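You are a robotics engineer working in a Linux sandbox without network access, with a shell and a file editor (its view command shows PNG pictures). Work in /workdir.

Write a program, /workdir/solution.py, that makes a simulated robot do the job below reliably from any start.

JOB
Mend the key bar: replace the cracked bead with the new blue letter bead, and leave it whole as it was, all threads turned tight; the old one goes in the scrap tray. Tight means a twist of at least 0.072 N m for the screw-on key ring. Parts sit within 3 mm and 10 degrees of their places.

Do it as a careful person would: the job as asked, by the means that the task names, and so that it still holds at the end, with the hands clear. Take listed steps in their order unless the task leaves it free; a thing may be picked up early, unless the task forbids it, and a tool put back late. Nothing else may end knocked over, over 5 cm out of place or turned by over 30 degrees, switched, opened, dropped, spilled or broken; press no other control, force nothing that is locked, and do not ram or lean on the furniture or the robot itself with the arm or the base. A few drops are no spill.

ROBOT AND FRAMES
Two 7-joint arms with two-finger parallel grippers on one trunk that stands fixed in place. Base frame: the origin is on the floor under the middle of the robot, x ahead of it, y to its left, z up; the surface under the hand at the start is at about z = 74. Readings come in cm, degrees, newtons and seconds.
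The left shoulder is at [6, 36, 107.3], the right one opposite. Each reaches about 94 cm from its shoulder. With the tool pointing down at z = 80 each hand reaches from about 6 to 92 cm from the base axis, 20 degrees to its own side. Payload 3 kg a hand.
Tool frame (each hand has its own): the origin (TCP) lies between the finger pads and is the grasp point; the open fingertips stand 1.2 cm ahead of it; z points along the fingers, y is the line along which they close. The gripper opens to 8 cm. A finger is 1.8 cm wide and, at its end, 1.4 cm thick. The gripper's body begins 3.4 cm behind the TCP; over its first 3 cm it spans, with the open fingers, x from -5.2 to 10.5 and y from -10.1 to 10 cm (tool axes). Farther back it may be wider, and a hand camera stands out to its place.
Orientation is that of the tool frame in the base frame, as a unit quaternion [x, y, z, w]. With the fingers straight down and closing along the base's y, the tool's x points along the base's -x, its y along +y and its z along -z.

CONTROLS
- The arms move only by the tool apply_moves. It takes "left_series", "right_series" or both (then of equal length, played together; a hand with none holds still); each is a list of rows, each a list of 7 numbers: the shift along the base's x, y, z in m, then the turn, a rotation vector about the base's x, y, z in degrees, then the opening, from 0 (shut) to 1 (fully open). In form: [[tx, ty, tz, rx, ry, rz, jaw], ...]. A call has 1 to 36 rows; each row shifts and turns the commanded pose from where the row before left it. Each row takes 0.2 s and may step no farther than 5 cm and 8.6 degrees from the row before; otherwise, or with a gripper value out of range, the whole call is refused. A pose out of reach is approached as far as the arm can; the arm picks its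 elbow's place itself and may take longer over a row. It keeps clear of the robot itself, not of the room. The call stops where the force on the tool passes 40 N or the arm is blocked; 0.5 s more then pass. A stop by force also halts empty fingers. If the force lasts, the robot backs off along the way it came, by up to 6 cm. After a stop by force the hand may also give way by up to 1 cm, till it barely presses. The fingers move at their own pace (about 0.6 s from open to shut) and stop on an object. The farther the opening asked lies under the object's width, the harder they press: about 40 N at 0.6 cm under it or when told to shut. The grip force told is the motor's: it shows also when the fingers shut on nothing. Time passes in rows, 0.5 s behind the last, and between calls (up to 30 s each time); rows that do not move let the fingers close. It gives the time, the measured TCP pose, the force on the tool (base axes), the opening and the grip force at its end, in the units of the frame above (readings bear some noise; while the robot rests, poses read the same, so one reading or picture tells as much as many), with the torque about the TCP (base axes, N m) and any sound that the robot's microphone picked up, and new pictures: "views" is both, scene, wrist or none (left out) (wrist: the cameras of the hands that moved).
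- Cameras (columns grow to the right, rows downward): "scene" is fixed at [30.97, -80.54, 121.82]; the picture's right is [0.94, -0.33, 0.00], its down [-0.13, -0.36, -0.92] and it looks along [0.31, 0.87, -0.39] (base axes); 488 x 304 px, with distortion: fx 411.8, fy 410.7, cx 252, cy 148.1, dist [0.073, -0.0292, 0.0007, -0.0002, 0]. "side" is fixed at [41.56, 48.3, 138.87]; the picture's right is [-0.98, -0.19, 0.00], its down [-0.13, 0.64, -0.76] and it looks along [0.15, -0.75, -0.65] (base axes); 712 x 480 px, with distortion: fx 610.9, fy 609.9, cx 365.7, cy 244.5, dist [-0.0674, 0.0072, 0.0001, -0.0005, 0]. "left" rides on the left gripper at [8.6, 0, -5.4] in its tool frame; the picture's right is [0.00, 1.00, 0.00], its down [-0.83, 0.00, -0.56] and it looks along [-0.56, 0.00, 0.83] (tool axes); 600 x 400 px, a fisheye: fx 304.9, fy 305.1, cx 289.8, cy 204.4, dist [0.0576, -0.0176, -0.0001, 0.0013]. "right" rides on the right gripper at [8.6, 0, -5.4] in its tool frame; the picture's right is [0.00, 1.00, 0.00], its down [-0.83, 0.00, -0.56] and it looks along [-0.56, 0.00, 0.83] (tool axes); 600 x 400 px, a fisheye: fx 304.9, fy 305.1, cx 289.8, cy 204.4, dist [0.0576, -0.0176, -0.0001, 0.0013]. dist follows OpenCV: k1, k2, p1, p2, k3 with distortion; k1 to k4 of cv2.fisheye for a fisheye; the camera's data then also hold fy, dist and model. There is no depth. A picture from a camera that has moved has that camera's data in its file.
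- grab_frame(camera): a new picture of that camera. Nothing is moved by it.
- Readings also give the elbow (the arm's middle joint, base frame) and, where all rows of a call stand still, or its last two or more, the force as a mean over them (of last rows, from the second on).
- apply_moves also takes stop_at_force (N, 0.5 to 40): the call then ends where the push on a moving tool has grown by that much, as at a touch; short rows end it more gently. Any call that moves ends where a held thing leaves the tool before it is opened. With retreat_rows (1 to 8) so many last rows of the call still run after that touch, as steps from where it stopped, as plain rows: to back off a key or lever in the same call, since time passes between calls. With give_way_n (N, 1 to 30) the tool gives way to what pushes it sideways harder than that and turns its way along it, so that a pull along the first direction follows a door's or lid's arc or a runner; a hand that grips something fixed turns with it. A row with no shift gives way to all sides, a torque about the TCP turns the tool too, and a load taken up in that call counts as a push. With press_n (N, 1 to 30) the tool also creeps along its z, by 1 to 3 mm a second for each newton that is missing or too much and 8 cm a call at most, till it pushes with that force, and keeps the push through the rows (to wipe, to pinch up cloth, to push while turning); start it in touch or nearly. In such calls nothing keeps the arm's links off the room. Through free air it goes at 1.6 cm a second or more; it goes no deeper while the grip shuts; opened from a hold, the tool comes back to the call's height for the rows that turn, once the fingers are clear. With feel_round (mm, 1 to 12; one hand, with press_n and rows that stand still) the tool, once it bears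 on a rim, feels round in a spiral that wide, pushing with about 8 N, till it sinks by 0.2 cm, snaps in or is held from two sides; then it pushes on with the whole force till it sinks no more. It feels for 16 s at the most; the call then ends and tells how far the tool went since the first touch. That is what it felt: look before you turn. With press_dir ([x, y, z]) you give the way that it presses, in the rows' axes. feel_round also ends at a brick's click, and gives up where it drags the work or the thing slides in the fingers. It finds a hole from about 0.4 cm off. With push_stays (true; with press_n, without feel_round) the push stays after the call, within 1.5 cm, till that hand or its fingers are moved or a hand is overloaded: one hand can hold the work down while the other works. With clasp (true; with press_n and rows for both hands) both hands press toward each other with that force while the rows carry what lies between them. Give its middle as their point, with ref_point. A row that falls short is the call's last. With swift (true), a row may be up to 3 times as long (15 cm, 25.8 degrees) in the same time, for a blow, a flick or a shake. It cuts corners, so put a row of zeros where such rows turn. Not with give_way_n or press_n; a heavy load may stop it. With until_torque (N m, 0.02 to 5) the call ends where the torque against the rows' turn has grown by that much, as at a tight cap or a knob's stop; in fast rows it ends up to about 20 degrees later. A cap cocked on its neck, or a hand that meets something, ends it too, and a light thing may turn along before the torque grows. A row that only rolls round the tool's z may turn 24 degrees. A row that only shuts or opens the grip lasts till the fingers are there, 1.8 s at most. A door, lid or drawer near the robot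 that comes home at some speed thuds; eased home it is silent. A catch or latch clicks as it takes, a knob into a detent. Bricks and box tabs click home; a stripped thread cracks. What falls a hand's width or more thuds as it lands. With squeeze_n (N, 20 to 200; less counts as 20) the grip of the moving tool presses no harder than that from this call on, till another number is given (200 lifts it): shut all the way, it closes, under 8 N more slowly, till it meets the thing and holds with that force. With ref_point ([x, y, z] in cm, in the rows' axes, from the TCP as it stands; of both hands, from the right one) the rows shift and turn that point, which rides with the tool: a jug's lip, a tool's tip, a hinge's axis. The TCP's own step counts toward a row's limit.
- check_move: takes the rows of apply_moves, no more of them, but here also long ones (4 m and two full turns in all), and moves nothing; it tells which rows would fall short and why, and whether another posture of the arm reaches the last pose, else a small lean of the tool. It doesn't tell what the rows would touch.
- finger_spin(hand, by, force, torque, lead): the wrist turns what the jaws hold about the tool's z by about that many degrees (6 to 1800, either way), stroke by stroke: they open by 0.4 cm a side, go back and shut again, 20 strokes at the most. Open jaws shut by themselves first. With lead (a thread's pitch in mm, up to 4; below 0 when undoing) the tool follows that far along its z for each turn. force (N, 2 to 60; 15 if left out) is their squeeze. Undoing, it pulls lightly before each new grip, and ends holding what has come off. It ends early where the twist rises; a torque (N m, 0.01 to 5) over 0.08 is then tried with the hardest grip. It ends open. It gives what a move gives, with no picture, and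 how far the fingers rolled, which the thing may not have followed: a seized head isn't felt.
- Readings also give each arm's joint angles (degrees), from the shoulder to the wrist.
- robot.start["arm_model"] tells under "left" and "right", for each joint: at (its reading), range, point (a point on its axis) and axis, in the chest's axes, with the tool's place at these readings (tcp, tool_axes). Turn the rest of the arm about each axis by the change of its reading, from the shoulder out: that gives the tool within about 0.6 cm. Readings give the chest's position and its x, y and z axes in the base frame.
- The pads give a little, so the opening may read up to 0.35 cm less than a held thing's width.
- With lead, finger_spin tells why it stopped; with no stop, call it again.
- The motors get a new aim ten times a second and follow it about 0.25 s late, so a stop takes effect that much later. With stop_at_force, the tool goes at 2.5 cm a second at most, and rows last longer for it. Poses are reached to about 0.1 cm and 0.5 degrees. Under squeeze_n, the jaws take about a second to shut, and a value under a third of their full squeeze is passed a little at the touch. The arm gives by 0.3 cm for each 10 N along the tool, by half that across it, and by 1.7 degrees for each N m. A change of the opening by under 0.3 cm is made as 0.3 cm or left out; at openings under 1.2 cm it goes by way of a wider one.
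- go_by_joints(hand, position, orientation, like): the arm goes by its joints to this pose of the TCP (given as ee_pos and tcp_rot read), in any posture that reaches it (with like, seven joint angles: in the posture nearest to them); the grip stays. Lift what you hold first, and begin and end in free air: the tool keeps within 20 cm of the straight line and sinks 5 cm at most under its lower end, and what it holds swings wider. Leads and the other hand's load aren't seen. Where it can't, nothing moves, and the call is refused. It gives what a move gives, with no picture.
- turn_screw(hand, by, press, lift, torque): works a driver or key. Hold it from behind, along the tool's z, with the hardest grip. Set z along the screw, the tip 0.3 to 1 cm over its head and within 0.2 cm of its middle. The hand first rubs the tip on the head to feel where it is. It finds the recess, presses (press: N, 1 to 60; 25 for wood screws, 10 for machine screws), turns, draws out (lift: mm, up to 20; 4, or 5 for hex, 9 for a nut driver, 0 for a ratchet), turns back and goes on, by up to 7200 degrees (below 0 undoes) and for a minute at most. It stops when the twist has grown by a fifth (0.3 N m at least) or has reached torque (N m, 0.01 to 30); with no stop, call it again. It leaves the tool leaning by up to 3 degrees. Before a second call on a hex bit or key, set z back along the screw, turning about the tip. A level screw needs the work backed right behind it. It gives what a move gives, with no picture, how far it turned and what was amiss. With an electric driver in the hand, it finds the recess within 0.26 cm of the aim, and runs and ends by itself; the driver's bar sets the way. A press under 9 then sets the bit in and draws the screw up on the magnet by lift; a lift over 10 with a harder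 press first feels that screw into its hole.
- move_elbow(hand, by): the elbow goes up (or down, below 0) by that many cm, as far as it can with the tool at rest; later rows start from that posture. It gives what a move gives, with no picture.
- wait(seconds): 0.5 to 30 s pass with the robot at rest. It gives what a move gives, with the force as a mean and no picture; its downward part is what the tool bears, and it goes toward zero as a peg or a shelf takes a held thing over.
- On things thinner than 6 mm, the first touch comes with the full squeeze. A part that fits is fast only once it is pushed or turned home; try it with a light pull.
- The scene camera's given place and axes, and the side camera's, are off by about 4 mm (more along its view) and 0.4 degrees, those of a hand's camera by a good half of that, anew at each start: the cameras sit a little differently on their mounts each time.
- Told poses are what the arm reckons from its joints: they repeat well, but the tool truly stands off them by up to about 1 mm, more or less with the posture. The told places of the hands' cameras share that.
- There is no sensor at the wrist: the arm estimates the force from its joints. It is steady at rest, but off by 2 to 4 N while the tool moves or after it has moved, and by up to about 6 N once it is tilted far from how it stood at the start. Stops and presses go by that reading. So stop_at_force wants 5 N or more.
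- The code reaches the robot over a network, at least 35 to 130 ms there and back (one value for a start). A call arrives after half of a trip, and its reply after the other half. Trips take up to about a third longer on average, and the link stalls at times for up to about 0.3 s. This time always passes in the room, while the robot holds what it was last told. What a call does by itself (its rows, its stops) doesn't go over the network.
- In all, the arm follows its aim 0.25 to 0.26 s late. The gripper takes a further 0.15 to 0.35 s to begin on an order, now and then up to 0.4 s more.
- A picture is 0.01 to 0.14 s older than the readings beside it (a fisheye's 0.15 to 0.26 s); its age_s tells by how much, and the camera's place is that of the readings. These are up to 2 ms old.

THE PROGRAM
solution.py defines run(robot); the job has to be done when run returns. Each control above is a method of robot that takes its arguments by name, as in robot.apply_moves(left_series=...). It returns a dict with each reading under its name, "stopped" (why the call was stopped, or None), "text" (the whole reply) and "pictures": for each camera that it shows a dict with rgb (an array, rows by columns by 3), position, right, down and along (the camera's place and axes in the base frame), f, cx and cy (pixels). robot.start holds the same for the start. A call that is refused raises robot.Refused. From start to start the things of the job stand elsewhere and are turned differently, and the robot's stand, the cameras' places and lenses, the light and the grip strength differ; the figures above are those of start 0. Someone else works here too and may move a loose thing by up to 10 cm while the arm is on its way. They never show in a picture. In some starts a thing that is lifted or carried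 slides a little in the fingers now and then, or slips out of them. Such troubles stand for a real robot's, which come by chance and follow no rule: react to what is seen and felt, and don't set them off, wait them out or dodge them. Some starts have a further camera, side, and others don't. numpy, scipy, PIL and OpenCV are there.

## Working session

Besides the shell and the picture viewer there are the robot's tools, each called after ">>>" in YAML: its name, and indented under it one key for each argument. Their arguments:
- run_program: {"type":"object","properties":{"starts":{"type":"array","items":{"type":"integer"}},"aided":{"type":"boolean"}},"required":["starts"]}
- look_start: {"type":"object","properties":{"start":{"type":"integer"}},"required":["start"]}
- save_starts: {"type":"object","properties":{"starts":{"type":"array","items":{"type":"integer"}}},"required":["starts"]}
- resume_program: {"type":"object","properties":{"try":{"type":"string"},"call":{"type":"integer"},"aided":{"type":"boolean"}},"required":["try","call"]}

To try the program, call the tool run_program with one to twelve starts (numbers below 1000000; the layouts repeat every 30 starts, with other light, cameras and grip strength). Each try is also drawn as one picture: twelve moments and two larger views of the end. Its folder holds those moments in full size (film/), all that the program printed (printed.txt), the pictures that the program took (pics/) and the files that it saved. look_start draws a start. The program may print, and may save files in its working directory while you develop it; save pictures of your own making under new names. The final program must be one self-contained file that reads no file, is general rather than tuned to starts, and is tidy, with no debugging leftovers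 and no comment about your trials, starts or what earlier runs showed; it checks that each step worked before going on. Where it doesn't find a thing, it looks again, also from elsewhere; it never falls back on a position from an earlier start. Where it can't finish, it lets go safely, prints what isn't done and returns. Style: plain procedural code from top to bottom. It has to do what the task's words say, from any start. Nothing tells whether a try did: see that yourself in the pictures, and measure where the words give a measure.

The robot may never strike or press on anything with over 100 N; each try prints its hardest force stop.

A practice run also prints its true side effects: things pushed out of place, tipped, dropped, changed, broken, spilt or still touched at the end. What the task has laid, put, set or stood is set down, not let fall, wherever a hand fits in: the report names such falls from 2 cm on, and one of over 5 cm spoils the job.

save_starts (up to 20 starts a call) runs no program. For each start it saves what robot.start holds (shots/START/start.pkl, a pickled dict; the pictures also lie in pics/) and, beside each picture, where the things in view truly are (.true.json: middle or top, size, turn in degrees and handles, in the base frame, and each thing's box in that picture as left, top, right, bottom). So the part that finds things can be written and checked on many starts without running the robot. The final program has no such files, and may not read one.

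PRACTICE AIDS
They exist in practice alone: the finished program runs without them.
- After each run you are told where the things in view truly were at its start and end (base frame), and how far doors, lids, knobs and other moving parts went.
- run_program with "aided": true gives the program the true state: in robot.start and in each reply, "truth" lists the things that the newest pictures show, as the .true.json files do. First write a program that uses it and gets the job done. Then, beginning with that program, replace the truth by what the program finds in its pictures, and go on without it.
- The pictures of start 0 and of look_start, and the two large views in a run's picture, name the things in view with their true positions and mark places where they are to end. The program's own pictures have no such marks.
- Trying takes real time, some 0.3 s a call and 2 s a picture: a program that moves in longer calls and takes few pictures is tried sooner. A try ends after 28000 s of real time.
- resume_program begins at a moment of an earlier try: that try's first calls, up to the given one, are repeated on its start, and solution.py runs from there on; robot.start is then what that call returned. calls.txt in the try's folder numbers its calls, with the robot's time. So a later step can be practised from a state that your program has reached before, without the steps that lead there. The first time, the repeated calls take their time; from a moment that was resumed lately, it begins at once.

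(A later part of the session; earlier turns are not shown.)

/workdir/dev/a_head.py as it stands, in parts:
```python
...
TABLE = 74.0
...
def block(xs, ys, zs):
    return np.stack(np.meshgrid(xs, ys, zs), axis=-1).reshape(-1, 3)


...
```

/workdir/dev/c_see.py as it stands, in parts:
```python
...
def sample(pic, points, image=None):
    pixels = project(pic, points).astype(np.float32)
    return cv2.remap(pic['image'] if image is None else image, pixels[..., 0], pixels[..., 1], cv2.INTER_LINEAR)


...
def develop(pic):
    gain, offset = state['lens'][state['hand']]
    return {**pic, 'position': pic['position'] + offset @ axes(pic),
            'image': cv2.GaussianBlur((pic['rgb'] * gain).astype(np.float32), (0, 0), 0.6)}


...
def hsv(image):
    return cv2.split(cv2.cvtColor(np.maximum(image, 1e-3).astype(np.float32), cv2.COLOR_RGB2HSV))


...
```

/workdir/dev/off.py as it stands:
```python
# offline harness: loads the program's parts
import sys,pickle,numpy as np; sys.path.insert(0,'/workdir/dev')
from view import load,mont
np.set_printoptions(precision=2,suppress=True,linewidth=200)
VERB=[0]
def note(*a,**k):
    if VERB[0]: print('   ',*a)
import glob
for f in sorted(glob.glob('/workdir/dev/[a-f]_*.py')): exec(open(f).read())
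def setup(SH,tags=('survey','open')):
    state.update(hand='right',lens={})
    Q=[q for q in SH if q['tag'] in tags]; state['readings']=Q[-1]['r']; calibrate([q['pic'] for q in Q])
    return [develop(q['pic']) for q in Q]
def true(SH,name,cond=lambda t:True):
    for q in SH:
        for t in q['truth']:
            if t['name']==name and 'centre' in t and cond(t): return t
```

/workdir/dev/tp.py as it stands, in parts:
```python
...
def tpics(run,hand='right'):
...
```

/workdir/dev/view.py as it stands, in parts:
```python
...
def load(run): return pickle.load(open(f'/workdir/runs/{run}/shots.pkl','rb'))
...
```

>>> run_program:
  starts: [184,186,187,189,190,192,193,195,196,199,202,205]
  aided: true

```text
start 184: the program ran to its end; ended at 704 s after 514 calls; force stops 0; side effects: none; picture: runs/054_start184/film.png
truly, at the start (base frame, cm): bead bar middle [78.5, -1.5, 81.0], turned -90.0 degrees; flower bead middle [78.5, -1.5, 77.6], turned -90.0 degrees; letter bead middle [78.5, -1.5, 78.8], turned -90.0 degrees; letter bead middle [78.5, -1.5, 80.2], turned -90.0 degrees; letter bead middle [78.5, -1.5, 81.6], turned -90.0 degrees; letter bead middle [81.3, -19.4, 75.6], turned 5.0 degrees; letter bead middle [78.5, -1.5, 84.4], turned -90.0 degrees; star bead middle [78.6, -1.5, 85.5], turned -90.0 degrees; screw-on key ring middle [78.5, -1.6, 88.0], turned -90.0 degrees; cracked bead middle [78.5, -1.5, 83.0], turned -90.0 degrees; scrap tray top [76.5, 18.5, 74.4], turned -90.0 degrees; spare bead middle [71.3, -21.8, 75.6], turned -112.0 degrees; capsule cup middle [65.5, -39.0, 75.3], turned -90.0 degrees; felt bead board middle [72.3, -19.7, 74.5], turned -116.0 degrees; scrap tray middle [76.5, 18.5, 75.1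], turned -90.0 degrees; spare bead middle [75.3, -13.5, 75.6], turned -115.0 degrees
truly, at the end (base frame, cm): bead bar middle [78.5, -1.6, 81.0], turned -91.0 degrees; flower bead middle [78.5, -1.5, 77.6], turned -90.0 degrees; letter bead middle [78.5, -1.5, 78.8], turned -90.0 degrees; letter bead middle [78.5, -1.5, 80.2], turned -90.0 degrees; letter bead middle [78.5, -1.5, 81.6], turned -90.0 degrees; letter bead middle [78.5, -1.5, 83.0], turned 0.0 degrees; letter bead middle [78.5, -1.5, 84.4], turned -90.0 degrees; star bead middle [78.7, -1.5, 85.5], turned -87.0 degrees; screw-on key ring middle [78.5, -1.6, 88.0], turned -90.0 degrees; cracked bead middle [75.5, 17.5, 75.1], turned -152.0 degrees; scrap tray top [76.4, 18.5, 74.4], turned -91.0 degrees; capsule cup middle [65.5, -39.0, 75.3], turned -90.0 degrees; capsule cup middle [64.5, -47.5, 75.3], turned -90.0 degrees
The key bar is mended.

start 186: the program ran to its end; ended at 306 s after 242 calls; force stops 0; side effects: none; picture: runs/054_start186/film.png
truly, at the start (base frame, cm): bead bar middle [78.5, -6.5, 81.0], turned -90.0 degrees; flower bead middle [78.5, -6.5, 77.6], turned -90.0 degrees; letter bead middle [78.5, -6.5, 78.8], turned -90.0 degrees; letter bead middle [78.5, -6.5, 80.2], turned -90.0 degrees; letter bead middle [78.5, -6.5, 81.6], turned -90.0 degrees; letter bead middle [90.8, -15.8, 74.7], turned -104.0 degrees; letter bead middle [78.5, -6.5, 84.4], turned -90.0 degrees; star bead middle [78.6, -6.5, 85.5], turned -90.0 degrees; screw-on key ring middle [78.5, -6.6, 88.0], turned -90.0 degrees; cracked bead middle [78.5, -6.5, 83.0], turned -90.0 degrees; scrap tray top [85.3, -1.1, 74.4], turned 98.0 degrees; spare bead middle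 [75.5, -28.8, 75.6], turned -86.0 degrees; spare bead middle [75.5, -19.6, 75.6], turned -89.0 degrees; felt bead board middle [75.5, -26.5, 74.5], turned -90.0 degrees; capsule cup middle [65.5, -44.0, 75.3], turned -90.0 degrees; capsule cup middle [75.0, -44.0, 75.3], turned -90.0 degrees
truly, at the end (base frame, cm): bead bar middle [78.5, -6.5, 81.0], turned -86.0 degrees; flower bead middle [78.5, -6.5, 77.6], turned -86.0 degrees; letter bead middle [78.5, -6.5, 78.8], turned -86.0 degrees; letter bead middle [78.5, -6.5, 80.2], turned -86.0 degrees; letter bead middle [78.5, -6.5, 81.6], turned -86.0 degrees; letter bead middle [90.8, -15.8, 74.7], turned -104.0 degrees; letter bead middle [66.5, -1.0, 74.7], turned -86.0 degrees; star bead middle [66.5, -12.0, 74.4], turned -86.0 degrees; screw-on key ring middle [70.5, 4.0, 76.0], turned -8.0 degrees; cracked bead middle [65.0, -6.5, 74.7], turned 180.0 degrees; scrap tray top [85.3, -1.1, 74.4], turned 98.0 degrees; capsule cup middle [65.5, -44.0, 75.3], turned -90.0 degrees; capsule cup middle [64.5, -52.5, 75.3], turned -90.0 degrees
Stopped: the scrap tray is not to be found.
Not done: lay it in the scrap tray; thread the new bead; put the red bead back; put the star bead back; screw the key ring on tight; turn the beads in line.

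start 187: the program ran to its end; ended at 652 s after 462 calls; force stops 0; side effects: none; picture: runs/054_start187/film.png
truly, at the start (base frame, cm): bead bar middle [68.5, -21.5, 81.0], turned -90.0 degrees; flower bead middle [68.5, -21.5, 77.6], turned -90.0 degrees; letter bead middle [68.5, -21.5, 78.8], turned -90.0 degrees; letter bead middle [68.5, -21.5, 80.2], turned -90.0 degrees; letter bead middle [68.5, -21.5, 81.6], turned -90.0 degrees; letter bead middle [58.1, -17.5, 74.7], turned 67.0 degrees; letter bead middle [68.5, -21.5, 84.4], turned -90.0 degrees; star bead middle [68.6, -21.5, 85.5], turned -90.0 degrees; screw-on key ring middle [68.5, -21.6, 88.0], turned -90.0 degrees; cracked bead middle [68.5, -21.5, 83.0], turned -90.0 degrees; scrap tray top [66.5, -1.5, 74.4], turned -90.0 degrees; spare bead middle [65.5, -34.6, 75.6], turned -89.0 degrees; spare bead middle [65.5, -43.8, 75.6], turned -86.0 degrees; felt bead board middle [65.5, -41.5, 74.5], turned -90.0 degrees; capsule cup middle [55.5, -59.0, 75.3], turned -90.0 degrees; capsule cup middle [65.0, -59.0, 75.3], turned -90.0 degrees
truly, at the end (base frame, cm): bead bar middle [68.5, -21.5, 81.0], turned -91.0 degrees; flower bead middle [68.5, -21.5, 77.6], turned -91.0 degrees; letter bead middle [68.5, -21.5, 78.8], turned -91.0 degrees; letter bead middle [68.5, -21.5, 80.2], turned -91.0 degrees; letter bead middle [68.5, -21.5, 81.6], turned -91.0 degrees; letter bead middle [68.5, -21.4, 83.0], turned 179.0 degrees; letter bead middle [68.5, -21.5, 84.4], turned -91.0 degrees; star bead middle [68.5, -21.4, 85.5], turned -91.0 degrees; screw-on key ring middle [68.5, -21.5, 88.0], turned -90.0 degrees; cracked bead middle [66.3, -1.4, 75.1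], turned 179.0 degrees; scrap tray top [66.5, -1.5, 74.4], turned -90.0 degrees; spare bead middle [65.5, -34.6, 75.6], turned -89.0 degrees; spare bead middle [65.5, -43.8, 75.6], turned -86.0 degrees; felt bead board middle [65.5, -41.5, 74.5], turned -90.0 degrees; capsule cup middle [55.5, -59.0, 75.3], turned -90.0 degrees
The key bar is mended.

start 189: the program ran to its end; ended at 740 s after 532 calls; force stops 0; side effects: none; picture: runs/054_start189/film.png
truly, at the start (base frame, cm): bead bar middle [78.5, -1.5, 81.0], turned -90.0 degrees; flower bead middle [78.5, -1.5, 77.6], turned -90.0 degrees; letter bead middle [78.5, -1.5, 78.8], turned -90.0 degrees; letter bead middle [78.5, -1.5, 80.2], turned -90.0 degrees; letter bead middle [78.5, -1.5, 81.6], turned -90.0 degrees; letter bead middle [71.7, -4.5, 74.7], turned 157.0 degrees; letter bead middle [78.5, -1.5, 84.4], turned -90.0 degrees; star bead middle [78.6, -1.5, 85.5], turned -90.0 degrees; screw-on key ring middle [78.5, -1.6, 88.0], turned -90.0 degrees; cracked bead middle [78.5, -1.5, 83.0], turned -90.0 degrees; scrap tray top [70.7, 4.7, 74.4], turned 62.0 degrees; capsule cup middle [65.5, -39.0, 75.3], turned -90.0 degrees; spare bead middle [75.5, -23.8, 75.6], turned -86.0 degrees; capsule cup middle [75.0, -39.0, 75.3], turned -90.0 degrees; felt bead board middle [75.5, -21.5, 74.5], turned -90.0 degrees; capsule cup middle [64.5, -47.5, 75.3], turned -90.0 degrees
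truly, at the end (base frame, cm): bead bar middle [78.5, -1.5, 81.0], turned -91.0 degrees; flower bead middle [78.5, -1.5, 77.6], turned -90.0 degrees; letter bead middle [78.5, -1.5, 78.8], turned -90.0 degrees; letter bead middle [78.5, -1.5, 80.2], turned -90.0 degrees; letter bead middle [78.5, -1.5, 81.6], turned -90.0 degrees; letter bead middle [78.6, -1.5, 83.0], turned 180.0 degrees; letter bead middle [78.6, -1.5, 84.4], turned -90.0 degrees; star bead middle [78.7, -1.5, 85.5], turned -88.0 degrees; screw-on key ring middle [78.5, -1.6, 88.0], turned -87.0 degrees; cracked bead middle [70.6, 4.5, 75.1], turned 179.0 degrees; scrap tray top [70.7, 4.7, 74.4], turned 62.0 degrees; capsule cup middle [65.5, -39.0, 75.3], turned -90.0 degrees; capsule cup middle [64.5, -47.5, 75.3], turned -90.0 degrees
The key bar is mended.

start 190: the program ran to its end; ended at 708 s after 525 calls; force stops 0; side effects: none; picture: runs/054_start190/film.png
truly, at the start (base frame, cm): flower bead middle [63.5, -6.5, 77.6], turned -90.0 degrees; letter bead middle [63.5, -6.5, 78.8], turned -90.0 degrees; letter bead middle [63.5, -6.5, 80.2], turned -90.0 degrees; letter bead middle [63.5, -6.5, 81.6], turned -90.0 degrees; letter bead middle [58.5, -12.2, 74.7], turned -167.0 degrees; letter bead middle [63.5, -6.5, 84.4], turned -90.0 degrees; star bead middle [63.6, -6.5, 85.5], turned -90.0 degrees; screw-on key ring middle [63.5, -6.6, 88.0], turned -90.0 degrees; cracked bead middle [63.5, -6.5, 83.0], turned -90.0 degrees; scrap tray top [61.5, 13.5, 74.4], turned -90.0 degrees; spare bead middle [60.5, -28.8, 75.6], turned -86.0 degrees; felt bead board middle [60.5, -26.5, 74.5], turned -90.0 degrees; spare bead middle [60.5, -19.6,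 75.6], turned -89.0 degrees; capsule cup middle [50.5, -44.0, 75.3], turned -90.0 degrees; capsule cup middle [60.0, -44.0, 75.3], turned -90.0 degrees; scrap tray middle [61.5, 13.5, 75.1], turned -90.0 degrees
truly, at the end (base frame, cm): flower bead middle [63.5, -6.5, 77.6], turned -88.0 degrees; letter bead middle [63.5, -6.5, 78.8], turned -88.0 degrees; letter bead middle [63.5, -6.6, 80.2], turned -88.0 degrees; letter bead middle [63.5, -6.6, 81.6], turned -88.0 degrees; letter bead middle [63.5, -6.5, 83.0], turned -89.0 degrees; letter bead middle [63.5, -6.6, 84.4], turned -89.0 degrees; star bead middle [63.6, -6.4, 85.5], turned -91.0 degrees; screw-on key ring middle [63.5, -6.6, 88.0], turned -90.0 degrees; cracked bead middle [61.3, 13.6, 75.1], turned 179.0 degrees; scrap tray top [61.5, 13.5, 74.4], turned -90.0 degrees; capsule cup middle [50.5, -44.0, 75.3], turned -90.0 degrees; capsule cup middle [49.5, -52.5, 75.3], turned -90.0 degrees; spare bead middle [60.5, -28.8, 75.6], turned -86.0 degrees; capsule cup middle [60.0, -44.0, 75.3], turned -90.0 degrees; felt bead board middle [60.5, -26.5, 74.5], turned -90.0 degrees; capsule cup middle [59.0, -52.5, 75.3], turned -90.0 degrees
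The key bar is mended.

start 192: the program ran to its end; ended at 757 s after 565 calls; force stops 0; side effects: none; picture: runs/054_start192/film.png
truly, at the start (base frame, cm): bead bar middle [63.5, -16.5, 81.0], turned -90.0 degrees; flower bead middle [63.5, -16.5, 77.6], turned -90.0 degrees; letter bead middle [63.5, -16.5, 78.8], turned -90.0 degrees; letter bead middle [63.5, -16.5, 80.2], turned -90.0 degrees; letter bead middle [63.5, -16.5, 81.6], turned -90.0 degrees; letter bead middle [71.6, -17.7, 74.7], turned 71.0 degrees; letter bead middle [63.5, -16.5, 84.4], turned -90.0 degrees; star bead middle [63.6, -16.5, 85.5], turned -90.0 degrees; screw-on key ring middle [63.5, -16.6, 88.0], turned -90.0 degrees; cracked bead middle [63.5, -16.5, 83.0], turned -90.0 degrees; scrap tray top [61.5, 3.5, 74.4], turned -90.0 degrees; spare bead middle [60.5, -38.8, 75.6], turned -86.0 degrees; spare bead middle [60.5, -29.6, 75.6], turned -89.0 degrees; felt bead board middle [60.5, -36.5, 74.5], turned -90.0 degrees; scrap tray middle [61.5, 3.5, 75.1], turned -90.0 degrees; capsule cup middle [60.0, -54.0, 75.3], turned -90.0 degrees
truly, at the end (base frame, cm): bead bar middle [63.5, -16.5, 81.0], turned -89.0 degrees; flower bead middle [63.5, -16.5, 77.6], turned -86.0 degrees; letter bead middle [63.5, -16.5, 78.8], turned -86.0 degrees; letter bead middle [63.5, -16.5, 80.2], turned -86.0 degrees; letter bead middle [63.5, -16.5, 81.6], turned -86.0 degrees; letter bead middle [63.5, -16.4, 83.0], turned 2.0 degrees; letter bead middle [63.5, -16.4, 84.4], turned -91.0 degrees; star bead middle [63.7, -16.4, 85.5], turned -90.0 degrees; screw-on key ring middle [63.5, -16.6, 88.0], turned -89.0 degrees; cracked bead middle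 [61.3, 3.5, 75.1], turned 180.0 degrees; scrap tray top [61.5, 3.5, 74.4], turned -90.0 degrees; spare bead middle [60.5, -38.8, 75.6], turned -86.0 degrees; spare bead middle [60.5, -29.6, 75.6], turned -89.0 degrees; felt bead board middle [60.5, -36.5, 74.5], turned -90.0 degrees; capsule cup middle [50.5, -54.0, 75.3], turned -90.0 degrees; capsule cup middle [60.0, -54.0, 75.3], turned -90.0 degrees
The key bar is mended.

start 193: the program ran to its end; ended at 716 s after 516 calls; force stops 0; side effects: none; picture: runs/054_start193/film.png
truly, at the start (base frame, cm): bead bar middle [73.5, -1.5, 81.0], turned -90.0 degrees; flower bead middle [73.5, -1.5, 77.6], turned -90.0 degrees; letter bead middle [73.5, -1.5, 78.8], turned -90.0 degrees; letter bead middle [73.5, -1.5, 80.2], turned -90.0 degrees; letter bead middle [73.5, -1.5, 81.6], turned -90.0 degrees; letter bead middle [64.6, -8.2, 74.7], turned 110.0 degrees; letter bead middle [73.5, -1.5, 84.4], turned -90.0 degrees; star bead middle [73.6, -1.5, 85.5], turned -90.0 degrees; screw-on key ring middle [73.5, -1.6, 88.0], turned -90.0 degrees; cracked bead middle [73.5, -1.5, 83.0], turned -90.0 degrees; scrap tray top [71.5, 18.5, 74.4], turned -90.0 degrees; spare bead middle [70.5, -14.6, 75.6], turned -89.0 degrees; spare bead middle [70.5, -23.8, 75.6], turned -86.0 degrees; felt bead board middle [70.5, -21.5, 74.5], turned -90.0 degrees; scrap tray middle [71.5, 18.5, 75.1], turned -90.0 degrees; capsule cup middle [60.5, -39.0, 75.3], turned -90.0 degrees
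truly, at the end (base frame, cm): bead bar middle [73.5, -1.6, 81.0], turned -89.0 degrees; flower bead middle [73.5, -1.6, 77.6], turned -90.0 degrees; letter bead middle [73.5, -1.6, 78.8], turned -90.0 degrees; letter bead middle [73.5, -1.6, 80.2], turned -90.0 degrees; letter bead middle [73.5, -1.6, 81.6], turned -90.0 degrees; letter bead middle [73.5, -1.6, 83.0], turned -179.0 degrees; letter bead middle [73.5, -1.6, 84.4], turned -89.0 degrees; star bead middle [73.7, -1.6, 85.5], turned -89.0 degrees; screw-on key ring middle [73.5, -1.6, 88.0], turned -92.0 degrees; cracked bead middle [71.6, 18.5, 75.1], turned -150.0 degrees; scrap tray top [71.5, 18.5, 74.4], turned -90.0 degrees; capsule cup middle [60.5, -39.0, 75.3], turned -90.0 degrees; capsule cup middle [59.5, -47.5, 75.3], turned -90.0 degrees; capsule cup middle [70.0, -39.0, 75.3], turned -90.0 degrees
The key bar is mended.

start 195: the program ran to its end; ended at 679 s after 498 calls; force stops 0; side effects: none; picture: runs/054_start195/film.png
truly, at the start (base frame, cm): bead bar middle [63.5, -16.5, 81.0], turned -90.0 degrees; flower bead middle [63.5, -16.5, 77.6], turned -90.0 degrees; letter bead middle [63.5, -16.5, 78.8], turned -90.0 degrees; letter bead middle [63.5, -16.5, 80.2], turned -90.0 degrees; letter bead middle [63.5, -16.5, 81.6], turned -90.0 degrees; letter bead middle [59.7, -30.9, 75.6], turned -159.0 degrees; letter bead middle [63.5, -16.5, 84.4], turned -90.0 degrees; star bead middle [63.6, -16.5, 85.5], turned -90.0 degrees; screw-on key ring middle [63.5, -16.6, 88.0], turned -90.0 degrees; cracked bead middle [63.5, -16.5, 83.0], turned -90.0 degrees; scrap tray top [61.5, 3.5, 74.4], turned -90.0 degrees; spare bead middle [56.7, -42.3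, 75.6], turned -86.0 degrees; felt bead board middle [56.7, -40.0, 74.5], turned -90.0 degrees; capsule cup middle [50.5, -54.0, 75.3], turned -90.0 degrees; spare bead middle [56.8, -33.1, 75.6], turned -89.0 degrees; capsule cup middle [60.0, -54.0, 75.3], turned -90.0 degrees
truly, at the end (base frame, cm): bead bar middle [63.5, -16.5, 81.0], turned -91.0 degrees; flower bead middle [63.5, -16.4, 77.6], turned -90.0 degrees; letter bead middle [63.5, -16.4, 78.8], turned -91.0 degrees; letter bead middle [63.5, -16.4, 80.2], turned -91.0 degrees; letter bead middle [63.5, -16.4, 81.6], turned -91.0 degrees; letter bead middle [63.5, -16.5, 83.0], turned -90.0 degrees; letter bead middle [63.5, -16.4, 84.4], turned -89.0 degrees; star bead middle [63.7, -16.4, 85.5], turned -87.0 degrees; screw-on key ring middle [63.5, -16.5, 88.0], turned -92.0 degrees; cracked bead middle [61.4, 3.5, 75.1], turned 180.0 degrees; scrap tray top [61.5, 3.5, 74.4], turned -90.0 degrees; spare bead middle [56.8, -33.1, 75.6], turned -89.0 degrees; spare bead middle [56.7, -42.3, 75.6], turned -86.0 degrees; felt bead board middle [56.7, -40.0, 74.5], turned -90.0 degrees; capsule cup middle [50.5, -54.0, 75.3], turned -90.0 degrees; capsule cup middle [60.0, -54.0, 75.3], turned -90.0 degrees
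The key bar is mended.

start 196: the program ran to its end; ended at 723 s after 530 calls; force stops 0; side effects: none; picture: runs/054_start196/film.png
truly, at the start (base frame, cm): bead bar middle [68.5, -6.5, 81.0], turned -90.0 degrees; flower bead middle [68.5, -6.5, 77.6], turned -90.0 degrees; letter bead middle [68.5, -6.5, 78.8], turned -90.0 degrees; letter bead middle [68.5, -6.5, 80.2], turned -90.0 degrees; letter bead middle [68.5, -6.5, 81.6], turned -90.0 degrees; letter bead middle [73.7, -4.0, 74.7], turned 67.0 degrees; letter bead middle [68.5, -6.5, 84.4], turned -90.0 degrees; star bead middle [68.6, -6.5, 85.5], turned -90.0 degrees; screw-on key ring middle [68.5, -6.6, 88.0], turned -90.0 degrees; cracked bead middle [68.5, -6.5, 83.0], turned -90.0 degrees; scrap tray top [66.5, 13.5, 74.4], turned -90.0 degrees; scrap tray middle [66.5, 13.5, 75.1], turned -90.0 degrees; spare bead middle [65.5, -19.6, 75.6], turned -89.0 degrees; spare bead middle [65.5, -28.8, 75.6], turned -86.0 degrees; leaflet middle [96.6, -3.4, 87.3], turned -75.0 degrees; felt bead board middle [65.5, -26.5, 74.5], turned -90.0 degrees
truly, at the end (base frame, cm): bead bar middle [68.5, -6.6, 81.0], turned -90.0 degrees; flower bead middle [68.5, -6.6, 77.6], turned -90.0 degrees; letter bead middle [68.5, -6.6, 78.8], turned -90.0 degrees; letter bead middle [68.5, -6.6, 80.2], turned -90.0 degrees; letter bead middle [68.5, -6.6, 81.6], turned -90.0 degrees; letter bead middle [68.5, -6.6, 83.0], turned 179.0 degrees; letter bead middle [68.5, -6.6, 84.4], turned -91.0 degrees; star bead middle [68.6, -6.6, 85.5], turned -92.0 degrees; screw-on key ring middle [68.5, -6.6, 88.0], turned -88.0 degrees; cracked bead middle [66.4, 13.4, 75.1],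 turned 180.0 degrees; scrap tray top [66.5, 13.5, 74.4], turned -90.0 degrees; capsule cup middle [55.5, -44.0, 75.3], turned -90.0 degrees; capsule cup middle [54.5, -52.5, 75.3], turned -90.0 degrees; spare bead middle [65.5, -28.8, 75.6], turned -86.0 degrees; capsule cup middle [65.0, -44.0, 75.3], turned -90.0 degrees; felt bead board middle [65.5, -26.5, 74.5], turned -90.0 degrees
The key bar is mended.

start 199: the program ran to its end; ended at 640 s after 465 calls; force stops 0; side effects: none; picture: runs/054_start199/film.png
truly, at the start (base frame, cm): bead bar middle [63.5, -6.5, 81.0], turned -90.0 degrees; flower bead middle [63.5, -6.5, 77.6], turned -90.0 degrees; letter bead middle [63.5, -6.5, 78.8], turned -90.0 degrees; letter bead middle [63.5, -6.5, 80.2], turned -90.0 degrees; letter bead middle [63.5, -6.5, 81.6], turned -90.0 degrees; letter bead middle [50.4, -34.0, 75.6], turned 150.0 degrees; letter bead middle [63.5, -6.5, 84.4], turned -90.0 degrees; star bead middle [63.6, -6.5, 85.5], turned -90.0 degrees; screw-on key ring middle [63.5, -6.6, 88.0], turned -90.0 degrees; cracked bead middle [63.5, -6.5, 83.0], turned -90.0 degrees; scrap tray top [61.5, 13.5, 74.4], turned -90.0 degrees; scrap tray middle [61.5, 13.5, 75.1], turned -90.0 degrees; spare bead middle [51.3, -30.3, 75.6], turned -90.0 degrees; spare bead middle [51.9, -21.1, 75.6], turned -93.0 degrees; felt bead board middle [51.4, -28.0, 74.5], turned -94.0 degrees; capsule cup middle [60.0, -44.0, 75.3], turned -90.0 degrees
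truly, at the end (base frame, cm): bead bar middle [63.5, -6.5, 81.0], turned -91.0 degrees; flower bead middle [63.5, -6.5, 77.6], turned -92.0 degrees; letter bead middle [63.5, -6.5, 78.8], turned -92.0 degrees; letter bead middle [63.5, -6.5, 80.2], turned -92.0 degrees; letter bead middle [63.5, -6.5, 81.6], turned -92.0 degrees; letter bead middle [63.5, -6.5, 83.0], turned 180.0 degrees; letter bead middle [63.5, -6.5, 84.4], turned -90.0 degrees; star bead middle [63.6, -6.5, 85.5], turned -90.0 degrees; screw-on key ring middle [63.5, -6.6, 88.0], turned -93.0 degrees; cracked bead middle [61.3, 13.4, 75.1], turned 180.0 degrees; scrap tray top [61.5, 13.5, 74.4], turned -90.0 degrees; spare bead middle [51.3, -30.3, 75.6], turned -90.0 degrees; capsule cup middle [50.5, -44.0, 75.3], turned -90.0 degrees; felt bead board middle [51.4, -28.0, 74.5], turned -94.0 degrees; spare bead middle [51.9, -21.1, 75.6], turned -93.0 degrees; capsule cup middle [49.5, -52.5, 75.3], turned -90.0 degrees
The key bar is mended.

start 202: the program ran to its end; ended at 765 s after 567 calls; force stops 0; side effects: none; picture: runs/054_start202/film.png
truly, at the start (base frame, cm): bead bar middle [63.5, -6.5, 81.0], turned -90.0 degrees; flower bead middle [63.5, -6.5, 77.6], turned -90.0 degrees; letter bead middle [63.5, -6.5, 78.8], turned -90.0 degrees; letter bead middle [63.5, -6.5, 80.2], turned -90.0 degrees; letter bead middle [63.5, -6.5, 81.6], turned -90.0 degrees; letter bead middle [55.7, -3.4, 74.7], turned -120.0 degrees; letter bead middle [63.5, -6.5, 84.4], turned -90.0 degrees; star bead middle [63.6, -6.5, 85.5], turned -90.0 degrees; screw-on key ring middle [63.5, -6.6, 88.0], turned -90.0 degrees; cracked bead middle [63.5, -6.5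, 83.0], turned -90.0 degrees; scrap tray top [61.5, 13.5, 74.4], turned -90.0 degrees; spare bead middle [60.5, -28.8, 75.6], turned -86.0 degrees; felt bead board middle [60.5, -26.5, 74.5], turned -90.0 degrees; spare bead middle [60.5, -19.6, 75.6], turned -89.0 degrees; capsule cup middle [60.0, -44.0, 75.3], turned -90.0 degrees; scrap tray middle [61.5, 13.5, 75.1], turned -90.0 degrees
truly, at the end (base frame, cm): bead bar middle [63.5, -6.6, 81.0], turned -91.0 degrees; flower bead middle [63.5, -6.6, 77.6], turned -90.0 degrees; letter bead middle [63.5, -6.6, 78.8], turned -90.0 degrees; letter bead middle [63.5, -6.6, 80.2], turned -90.0 degrees; letter bead middle [63.5, -6.6, 81.6], turned -90.0 degrees; letter bead middle [63.5, -6.6, 83.0], turned 0.0 degrees; letter bead middle [63.5, -6.6, 84.4], turned -90.0 degrees; star bead middle [63.6, -6.6, 85.5], turned -91.0 degrees; screw-on key ring middle [63.5, -6.6, 88.0], turned -93.0 degrees; cracked bead middle [61.5, 13.5, 75.1], turned -180.0 degrees; scrap tray top [61.5, 13.5, 74.4], turned -90.0 degrees; capsule cup middle [50.5, -44.0, 75.3], turned -90.0 degrees; capsule cup middle [49.5, -52.5, 75.3], turned -90.0 degrees; spare bead middle [60.5, -28.8, 75.6], turned -86.0 degrees; capsule cup middle [60.0, -44.0, 75.3], turned -90.0 degrees; felt bead board middle [60.5, -26.5, 74.5], turned -90.0 degrees
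The key bar is mended.

start 205: the program ran to its end; ended at 681 s after 477 calls; force stops 0; side effects: none; picture: runs/054_start205/film.png
truly, at the start (base frame, cm): flower bead middle [73.5, -11.5, 77.6], turned -90.0 degrees; letter bead middle [73.5, -11.5, 78.8], turned -90.0 degrees; letter bead middle [73.5, -11.5, 80.2], turned -90.0 degrees; letter bead middle [73.5, -11.5, 81.6], turned -90.0 degrees; letter bead middle [72.4, -34.2, 75.6], turned -13.0 degrees; letter bead middle [73.5, -11.5, 84.4], turned -90.0 degrees; star bead middle [73.6, -11.5, 85.5], turned -90.0 degrees; screw-on key ring middle [73.5, -11.6, 88.0], turned -90.0 degrees; cracked bead middle [73.5, -11.5, 83.0], turned -90.0 degrees; scrap tray top [71.5, 8.5, 74.4], turned -90.0 degrees; spare bead middle [63.3, -23.4, 75.6], turned -66.0 degrees; spare bead middle [67.0, -31.9, 75.6], turned -63.0 degrees; felt bead board middle [66.1, -29.7, 74.5], turned -67.0 degrees; capsule cup middle [60.5, -49.0, 75.3], turned -90.0 degrees; capsule cup middle [70.0, -49.0, 75.3], turned -90.0 degrees; capsule cup middle [59.5, -57.5, 75.3], turned -90.0 degrees
truly, at the end (base frame, cm): flower bead middle [73.5, -11.5, 77.6], turned -90.0 degrees; letter bead middle [73.5, -11.5, 78.8], turned -91.0 degrees; letter bead middle [73.5, -11.5, 80.2], turned -90.0 degrees; letter bead middle [73.5, -11.5, 81.6], turned -90.0 degrees; letter bead middle [73.5, -11.5, 83.0], turned 0.0 degrees; letter bead middle [73.5, -11.6, 84.4], turned -90.0 degrees; star bead middle [73.6, -11.6, 85.5], turned -92.0 degrees; screw-on key ring middle [73.5, -11.5, 88.0], turned -92.0 degrees; cracked bead middle [71.3, 8.5, 75.1], turned 180.0 degrees; scrap tray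 top [71.5, 8.5, 74.4], turned -90.0 degrees; capsule cup middle [60.5, -49.0, 75.3], turned -90.0 degrees; spare bead middle [63.3, -23.4, 75.6], turned -66.0 degrees; spare bead middle [67.0, -31.9, 75.6], turned -63.0 degrees; felt bead board middle [66.1, -29.7, 74.5], turned -67.0 degrees; capsule cup middle [59.5, -57.5, 75.3], turned -90.0 degrees
The key bar is mended.
```

```bash
cd /workdir && N=8 python3 dig.py 054
```

```text
054_start184  off2160 spin12@122 spin13@102 pr90/1.4 END b-91 f-90 l-90 l-90 l-90 l0 l-90 s-87 s-90 704s | The key bar is mended.
     [227s#181] choice 0 4.6 [ 75. 17.17 76.01 30. -30. ] 2.1 0.6
054_start186  off2160 END b-86 f-86 l-86 l-86 l-86 306s | Stopped: the scrap tray is not to be found. Not done: lay it in the scrap tray; thread the new bead; put the red bead back; put the star bead back; sc
     [234s#188] nochoice 0 30 15435
     [289s#227] SHORT rm can: row 7 (row 7: the arm is stretched; short by 1.9 cm and 0.0 degrees) [65.98, -12.02, 110.01] [ 66. 12. 110. 0. 0.]
     [303s#238] Traceback (most recent call last):
       File "solution.py", line 1382, in run
         mend(todo)
         ~~~~^^^^^^
       File "solution.py", line 1355, in mend
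         see_to_scrap()
054_start187  off2160 spin12@119 spin13@105 pr90/1.39 END b-91 f-91 l-91 l-91 l-91 l179 l-91 s-91 s-90 652s | The key bar is mended.
054_start189  off2160 spin12@125 spin13@106 pr89/1.39 ps84/2.28 pr100/1.39 END b-91 f-90 l-90 l-90 l-90 l180 l-90 s-88 s-87 740s | The key bar is mended.
     [406s#339] SLID aim star 0 0 [ 0.05 -0.08 -1.27] yaw-87.0 tilt0 BAR 
054_start190  off2160 spin12@119 spin13@100 pr90/1.38 ps111/2.28 pr80/1.38 END f-88 l-88 l-88 l-88 l-89 l-89 s-91 s-90 708s | The key bar is mended.
054_start192  off2160 spin12@113 spin13@103 pr90/1.36 ps104/2.26 pr80/1.36 pr96/1.36 ps96/2.24 pr80/1.36 END b-89 f-86 l-86 l-86 l-86 l2 l-91 s-90 s-89 757s | The key bar is mended.
054_start193  off2160 spin12@125 spin13@112 pr90/1.38 ps103/2.3 pr80/1.38 END b-89 f-90 l-90 l-90 l-90 l-179 l-89 s-89 s-92 716s | The key bar is mended.
054_start195  off2160 spin12@116 spin13@108 pr90/1.37 END b-91 f-90 l-91 l-91 l-91 l-90 l-89 s-87 s-92 679s | The key bar is mended.
054_start196  off2160 spin12@124 spin13@107 pr87/1.36 END b-90 f-90 l-90 l-90 l-90 l179t180 l-91 s-92 s-88 722s | The key bar is mended.
     [268s#214] nochoice 0 7 20
     [303s#246] fit new [ 57.53 9.65 73.85 180.06] 3.4 ERR [-0.07 0.15 -0.15 0.06] tilt90
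     [355s#291] SLID aim new 0 0  [ 0. -0.06 -1.47] yaw-178.0 tilt180 BAR
054_start199  off2160 spin12@118 spin13@99 pr90/1.38 END b-91 f-92 l-92 l-92 l-92 l180 l-90 s-90 s-93 640s | The key bar is mended.
054_start202  off2160 spin12@125 spin13@106 pr90/1.38 END b-91 f-90 l-90 l-90 l-90 l0 l-90 s-91 s-93 765s | The key bar is mended.
     [290s#234] STOP the held thing left the tool; the comm ['heard: thud'] [60.84, -5.36, 89.5] [0.8, 0.0, 0.8]
     [291s#236] LOST new [60.83 -5.36 89.5 ] HELD [ 2.67 -1.14 -8.6 ] yaw-87.0 tilt0 BAR z75.2 yaw-87.0 tilt0
054_start205  off2160 spin12@118 spin13@99 pr87/1.38 END f-90 l-91 l-90 l-90 l0 l-90 s-92 s-92 681s | The key bar is mended.
```

```bash
cd /workdir && awk '$1<20 || $1>=215' runs/054_start186/log.txt | grep -v " side \|^ " | cut -c1-200; cat dev/tp.py; cat dev/traydata.py; ls runs/054_start186/pics | tail -30 | tr '\n' ' '
```

```text
11 #9 lens [174.13 178.   216.21] [0.35 0.09 0.23]
11 #9 tray [ 84.26  -1.46  74.4  100.  ] 0.75
11 #9 things [([77.76, -6.46])] (([92.69,  6.48]), ([1.  , 0.07])) [([ 89.61, -15.93]), ([77.84, -9.35]), ([77.5 , -3.64])]
219 #175 fit cracked [78.41 -6.59 81.96 94.73] 0.9  ERR [-0.09 -0.09 -0.34  0.73] tilt0
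219 #175 rod [78.43 -6.6 ]  ERR [-0.07 -0.1 ] yaw-86.0 tilt0
229 #185 gripped cracked 1.36 31.1 [78.44 -6.59 83.74]  HELD [-0.04  0.09 -1.44] yaw-85.0 tilt0 BAR z75.2 yaw-86.0 tilt0
234 #188 tray [ 84.76  -1.21  74.4  100.  ] 0.95
234 #188 nochoice 0 30 15435
234 #189 choice 0 0.0 [64.93 -6.6  75.45  0.    0.  ] 2.8600000000000003 0.0
244 #193 setting cracked -0.01 [-1.0, 1.7, 4.6]  HELD [ 0.01  0.07 -1.44] yaw180.0 tilt0
261 #206 lens [119.7 135.  150. ] [-0.09 -0.29 -0.13]
269 #212 fit cracked [65.02 -6.44 73.75 -0.55] 1.8  ERR [ 0.02  0.06 -0.25 -0.55] tilt0
272 #214 tray None 0.58
281 #222 tray None 0.58
289 #227 SHORT rm can: row 7 (row 7: the arm is stretched; short by 1.9 cm and 0.0 degrees) [65.98, -12.02, 110.01] [ 66.  12. 110.   0.   0.]
292 #230 tray None 0.58
303 #238 tray None 0.58
303 #238 Traceback (most recent call last):
RuntimeError: the scrap tray is not to be found

306 #240 right [('bead b', -86.0, 0, 75.2), ('flower', -86.0, 0, 77.2), ('letter', -86.0, 0, 78.1), ('letter', -86.0, 0, 79.5), ('letter', -86.0, 0, 80.9)]
306 #240 scene [('bead b', -86.0, 0, 75.2), ('flower', -86.0, 0, 77.2), ('letter', -86.0, 0, 78.1), ('letter', -86.0, 0, 79.5), ('letter', -86.0, 0, 80.9)]
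306 #240 END
# try-picture helpers
exec(open('/workdir/dev/off.py').read())
import json,re,os
def tpics(run,hand='right'):
    L=[l for l in open(f'/workdir/runs/{run}/log.txt') if ' lens ' in l]
    n=[float(x) for x in re.findall(r'-?\d+\.?\d*',L[0 if hand=='right' else -1].split('lens')[1])]
    state.update(hand=hand,lens={hand:(1/np.array(n[:3]),np.array(n[3:6]))})
    P={}
    for f in sorted(glob.glob(f'/workdir/runs/{run}/pics/*_{hand}.json')):
        p=json.load(open(f)); p={k:np.array(v) if isinstance(v,list) else v for k,v in p.items()}
        p['rgb']=cv2.imread(f[:-4]+'png')[:,:,::-1]
        P[int(os.path.basename(f).split('_')[0])]=p
    return P
def crop(p,pt,r=40,s=4,kind=None,pose=None):
    d=develop(p); c=project(d,pt).astype(int)
    im=np.pad(d['image'],((r+200,)*2,(r+200,)*2,(0,0)))[c[1]+200:c[1]+200+2*r,c[0]+200:c[0]+200+2*r]
    im=cv2.resize(im,None,fx=s,fy=s,interpolation=cv2.INTER_CUBIC)
    o=np.clip(im*150,0,255).astype(np.uint8)
    if kind:
        cs,_=cv2.findContours(coloured(im,kind),cv2.RETR_LIST,cv2.CHAIN_APPROX_NONE); cv2.drawContours(o,cs,-1,(0,255,0),1)
        if pose is not None:
            h=cv2.convexHull(((project(d,shape_at(kind,np.array(pose,float)))-c+r+.5)*s-.5).astype(np.int32)); cv2.polylines(o,[h],True,(255,255,0),1)
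    return o
def callpics(run):
    """call number -> raw picture; sets the right lens"""
    d=f'/workdir/runs/{run}'; tpics(run)
    grabs=[int(l.split()[0]) for l in open(d+'/calls.txt') if 'grab_frame' in l]
    files=sorted(f for f in glob.glob(d+'/pics/*.json') if 'true' not in f and not os.path.basename(f).startswith('000'))
    def get(call,n=1):
        out=[]
        for g,f in [(g,f) for g,f in zip(grabs,files) if g<=call][-n:]:
            p=json.load(open(f)); p={k:np.array(v) if isinstance(v,list) else v for k,v in p.items()}
            p['rgb']=cv2.imread(f[:-4]+'png')[:,:,::-1]; out.append(p)
        return out
    return get
exec(open('/workdir/dev/tp.py').read())
def true_thing(n,name):
    for f in glob.glob(f'/workdir/shots/{n%30}/pics/*.true.json'):
        for t in json.load(open(f))['things']:
            if t['name']==name: return t
def build():
  D=[]
  for d in sorted(sum((glob.glob(f'/workdir/runs/{p}_start*') for p in ('012','015','023','037','041','044')),[])):
    run=os.path.basename(d); n=int(run.split('start')[1])
    if not os.path.exists(d+'/log.txt'): continue
    L=open(d+'/log.txt').read().split('\n')
    if not any(' lens ' in l for l in L): continue
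    grabs=[int(l.split()[0]) for l in open(d+'/calls.txt') if 'grab_frame' in l]
    files=sorted(f for f in glob.glob(d+'/pics/*.json') if 'true' not in f and not os.path.basename(f).startswith('000'))
    if len(files)!=len(grabs): print('count',run,len(files),len(grabs))
    F=dict(zip(grabs,files)); lens=[]
    for l in L:
        if ' lens ' in l:
            v=[float(x) for x in re.findall(r'-?\d+\.?\d*',l.split('lens')[1])]; lens.append((1/np.array(v[:3]),np.array(v[3:6])))
        m=re.match(r'\d+ #(\d+) tray',l)
        if not m: continue
        fs=[F[g] for g in grabs if g<=int(m[1]) and g in F][-4:]
        high=json.load(open(fs[-1]))['position'][2]>110
        if not high: fs=fs[-1:]
        hand='left' if 'left' in fs[-1] else 'right'
        t=true_thing(n,'scrap tray'); b=true_thing(n,'bead bar') or true_thing(n,'star bead') or true_thing(n,'screw-on key ring') or print('nobar',n) or {'centre':t['top']}
        D.append(dict(run=run,call=int(m[1]),files=fs,lens=lens[-1] if hand=='left' else lens[0],tray=np.array([*t['top'],t['yaw']]),rod=np.array(b['centre'][:2]),old=l))
  return D
def load_case(c):
    state.update(hand='right',lens={'right':c['lens']},rod=c['rod']); V=[]
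    for f in c['files']:
        p=json.load(open(f)); p={k:np.array(v) if isinstance(v,list) else v for k,v in p.items()}
        p['rgb']=cv2.imread(f[:-4]+'png')[:,:,::-1]; V.append(develop(p))
    return V
if not os.path.exists('/workdir/dev/tray.pkl'): pickle.dump(build(),open('/workdir/dev/tray.pkl','wb'))
D=pickle.load(open('/workdir/dev/tray.pkl','rb'))
248_left.json 248_left.png 250_left.json 250_left.png 252_left.json 252_left.png 254_left.json 254_left.png 256_left.json 256_left.png 259_left.json 259_left.png 261_left.json 261_left.png 263_left.json 263_left.png 265_left.json 265_left.png 267_left.json 267_left.png 270_left.json 270_left.png 272_left.json 272_left.png 274_left.json 274_left.png 277_right.json 277_right.png 278_scene.json 278_scene.png 
```

```bash
cd /workdir && cat > /tmp/v.py <<'EOF'
exec(open('/workdir/dev/tp.py').read())
P=tpics('054_start186','left'); ks=sorted(P); print(ks)
ims=[]
for k in (ks[1],ks[2],ks[3],ks[7]):
    d=develop(P[k]); ims.append(np.hstack([P[k]['rgb'],np.clip(d['image']*170,0,255).astype(np.uint8)]))
    for name,pt in (('tray',(85.3,-1.1,74.4)),('table',(72,5,74)),('table2',(60,10,74)),('table3',(85,-12,74))):
        v=sample(d,(np.array(pt)+block([-1,0,1],[-1,0,1],[0]))[None]); h=hsv(v.mean(axis=1,keepdims=True)); print(k,name,v.mean(axis=(0,1)).round(3),np.round(h,2).ravel())
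cv2.imwrite('/tmp/v.png',cv2.resize(np.vstack(ims),None,fx=.75,fy=.75)[:,:,::-1])
EOF
python3 /tmp/v.py
```

```text
[0, 232, 235, 237, 239, 243, 246, 248, 250, 252, 254, 256, 259, 261, 263, 265, 267, 270, 272, 274]
232 tray [0.77 0.78 0.8 ] [218.97   0.04   0.8 ]
232 table [1.3  1.22 1.31] [290.97   0.07   1.31]
232 table2 [1.37 1.31 1.48] [261.99   0.12   1.48]
232 table3 [1.09 1.1  0.7 ] [62.33  0.37  1.1 ]
235 tray [0.79 0.8  0.83] [223.56   0.06   0.83]
235 table [1.14 1.07 1.18] [274.     0.09   1.18]
235 table2 [1.35 1.29 1.45] [261.49   0.11   1.45]
235 table3 [1.32 1.25 1.38] [275.42   0.09   1.38]
237 tray [0.92 0.91 0.94] [244.39   0.03   0.94]
237 table [1.2  1.12 1.19] [307.31   0.07   1.2 ]
237 table2 [1.39 1.33 1.49] [262.49   0.11   1.49]
237 table3 [1.35 1.29 1.46] [261.83   0.12   1.46]
248 tray [0.78 0.78 0.81] [234.55   0.04   0.81]
248 table [1.13 1.06 1.15] [287.8    0.08   1.15]
248 table2 [0. 0. 0.] [0. 0. 0.]
248 table3 [1.19 1.11 1.2 ] [294.2    0.08   1.2 ]
```

View /tmp/v.png

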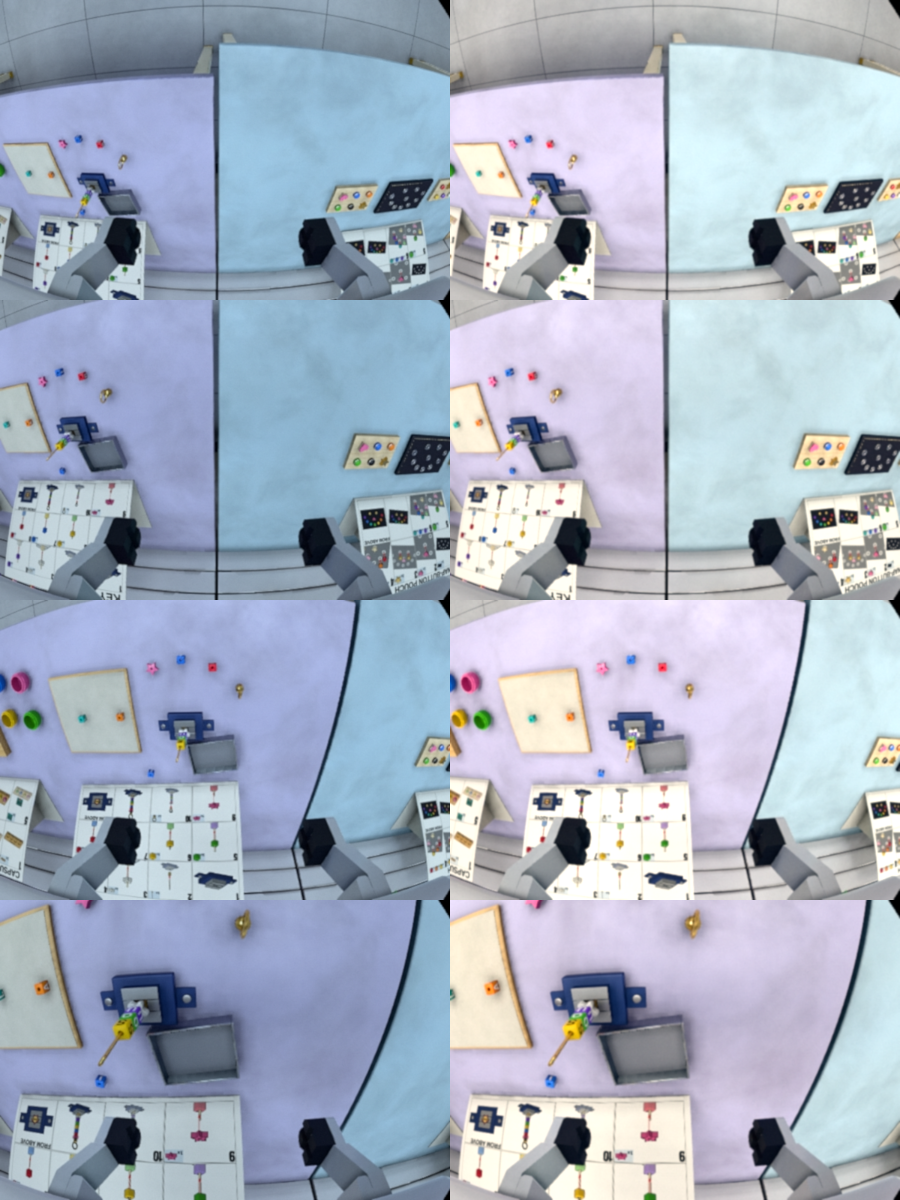

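```bash
cd /workdir && cat > dev/wb.py <<'EOF'
exec(open('/workdir/dev/tp.py').read())
def surveys():
  for d in sorted(glob.glob('/workdir/runs/0*_start*')):
    if not os.path.exists(d+'/log.txt') or not os.path.exists(d+'/calls.txt'): continue
    L=[l for l in open(d+'/log.txt') if ' lens ' in l]
    if not L: continue
    files=sorted(f for f in glob.glob(d+'/pics/*.json') if 'true' not in f and not os.path.basename(f).startswith('000'))
    for hand in ('right','left'):
        fs=[f for f in files if f.endswith(hand+'.json')][:4]
        if len(fs)<4: continue
        P=[]
        for f in fs:
            p=json.load(open(f)); p={k:np.array(v) if isinstance(v,list) else v for k,v in p.items()}
            P.append(p)
        if min(p['position'][2] for p in P)<112: continue
        for p,f in zip(P,fs): p['rgb']=cv2.imread(f[:-4]+'png')[:,:,::-1].copy()
        yield os.path.basename(d),hand,P
def shift(tint,pixels,middle,radii):
    for radius in radii:
        table=(np.linalg.norm(tint-middle,axis=1)<radius)&(pixels[:,1]>50); middle=np.median(tint[table],axis=0)
    return middle,np.median(pixels[table,1]),table.mean()
seen=set(); R=[]
for run,hand,P in surveys():
    key=(run.split('start')[1],hand)
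    if key in seen: continue
    seen.add(key)
    pixels=np.vstack([cv2.blur(p['rgb'],(5,5))[10:270:4,100:500:4].reshape(-1,3) for p in P])+1.0
    tint=pixels[:,[0,2]]/pixels[:,1:2]
    old=shift(tint,pixels,np.array([1.03,1.15]),(0.12,0.08,0.05,0.03,0.03))
    pts=block(np.arange(60,72,.5),np.arange(-26,6,.5),[TABLE])[None]
    near=np.vstack([sample(p,pts,cv2.blur(p['rgb'],(5,5)))[0] for p in P])+1.0
    nt=near[:,[0,2]]/near[:,1:2]
    nt=nt[near[:,1]>50]
    seed=np.median(nt,axis=0)
    new=shift(tint,pixels,seed,(0.05,0.03,0.03))
    share=(np.linalg.norm(nt-new[0],axis=1)<.05).mean()
    R.append((run,hand,old,new,seed,share))
    if np.abs(old[0]-new[0]).max()>.008 or share<.45: print(run,hand,old[0].round(3),old[1],new[0].round(3),new[1],seed.round(3),round(share,2))
A=np.array([[*r[3][0],*(r[4]-r[3][0]),r[5]] for r in R]); print(len(R),sum(r[1]=='left' for r in R)); print(A.min(0).round(3),A.max(0).round(3),A.std(0).round(3))
EOF
python3 dev/wb.py
```

```text
044_start54 right [1.02 1.16] 176.0 [1.02 1.16] 176.0 [1.02 1.12] 0.35
045_start114 right [1.05 1.09] 176.0 [1.05 1.09] 176.0 [1.05 1.04] 0.37
048_start136 right [0.99 1.22] 193.0 [0.99 1.15] 222.0 [0.99 1.16] 0.25
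054_start186 left [0.89 1.11] 135.0 [0.93 1.25] 170.0 [0.93 1.25] 0.78
102 13
[ 0.93  1.06 -0.01 -0.04  0.24] [1.13 1.25 0.   0.01 0.91] [0.03 0.04 0.   0.01 0.13]
```

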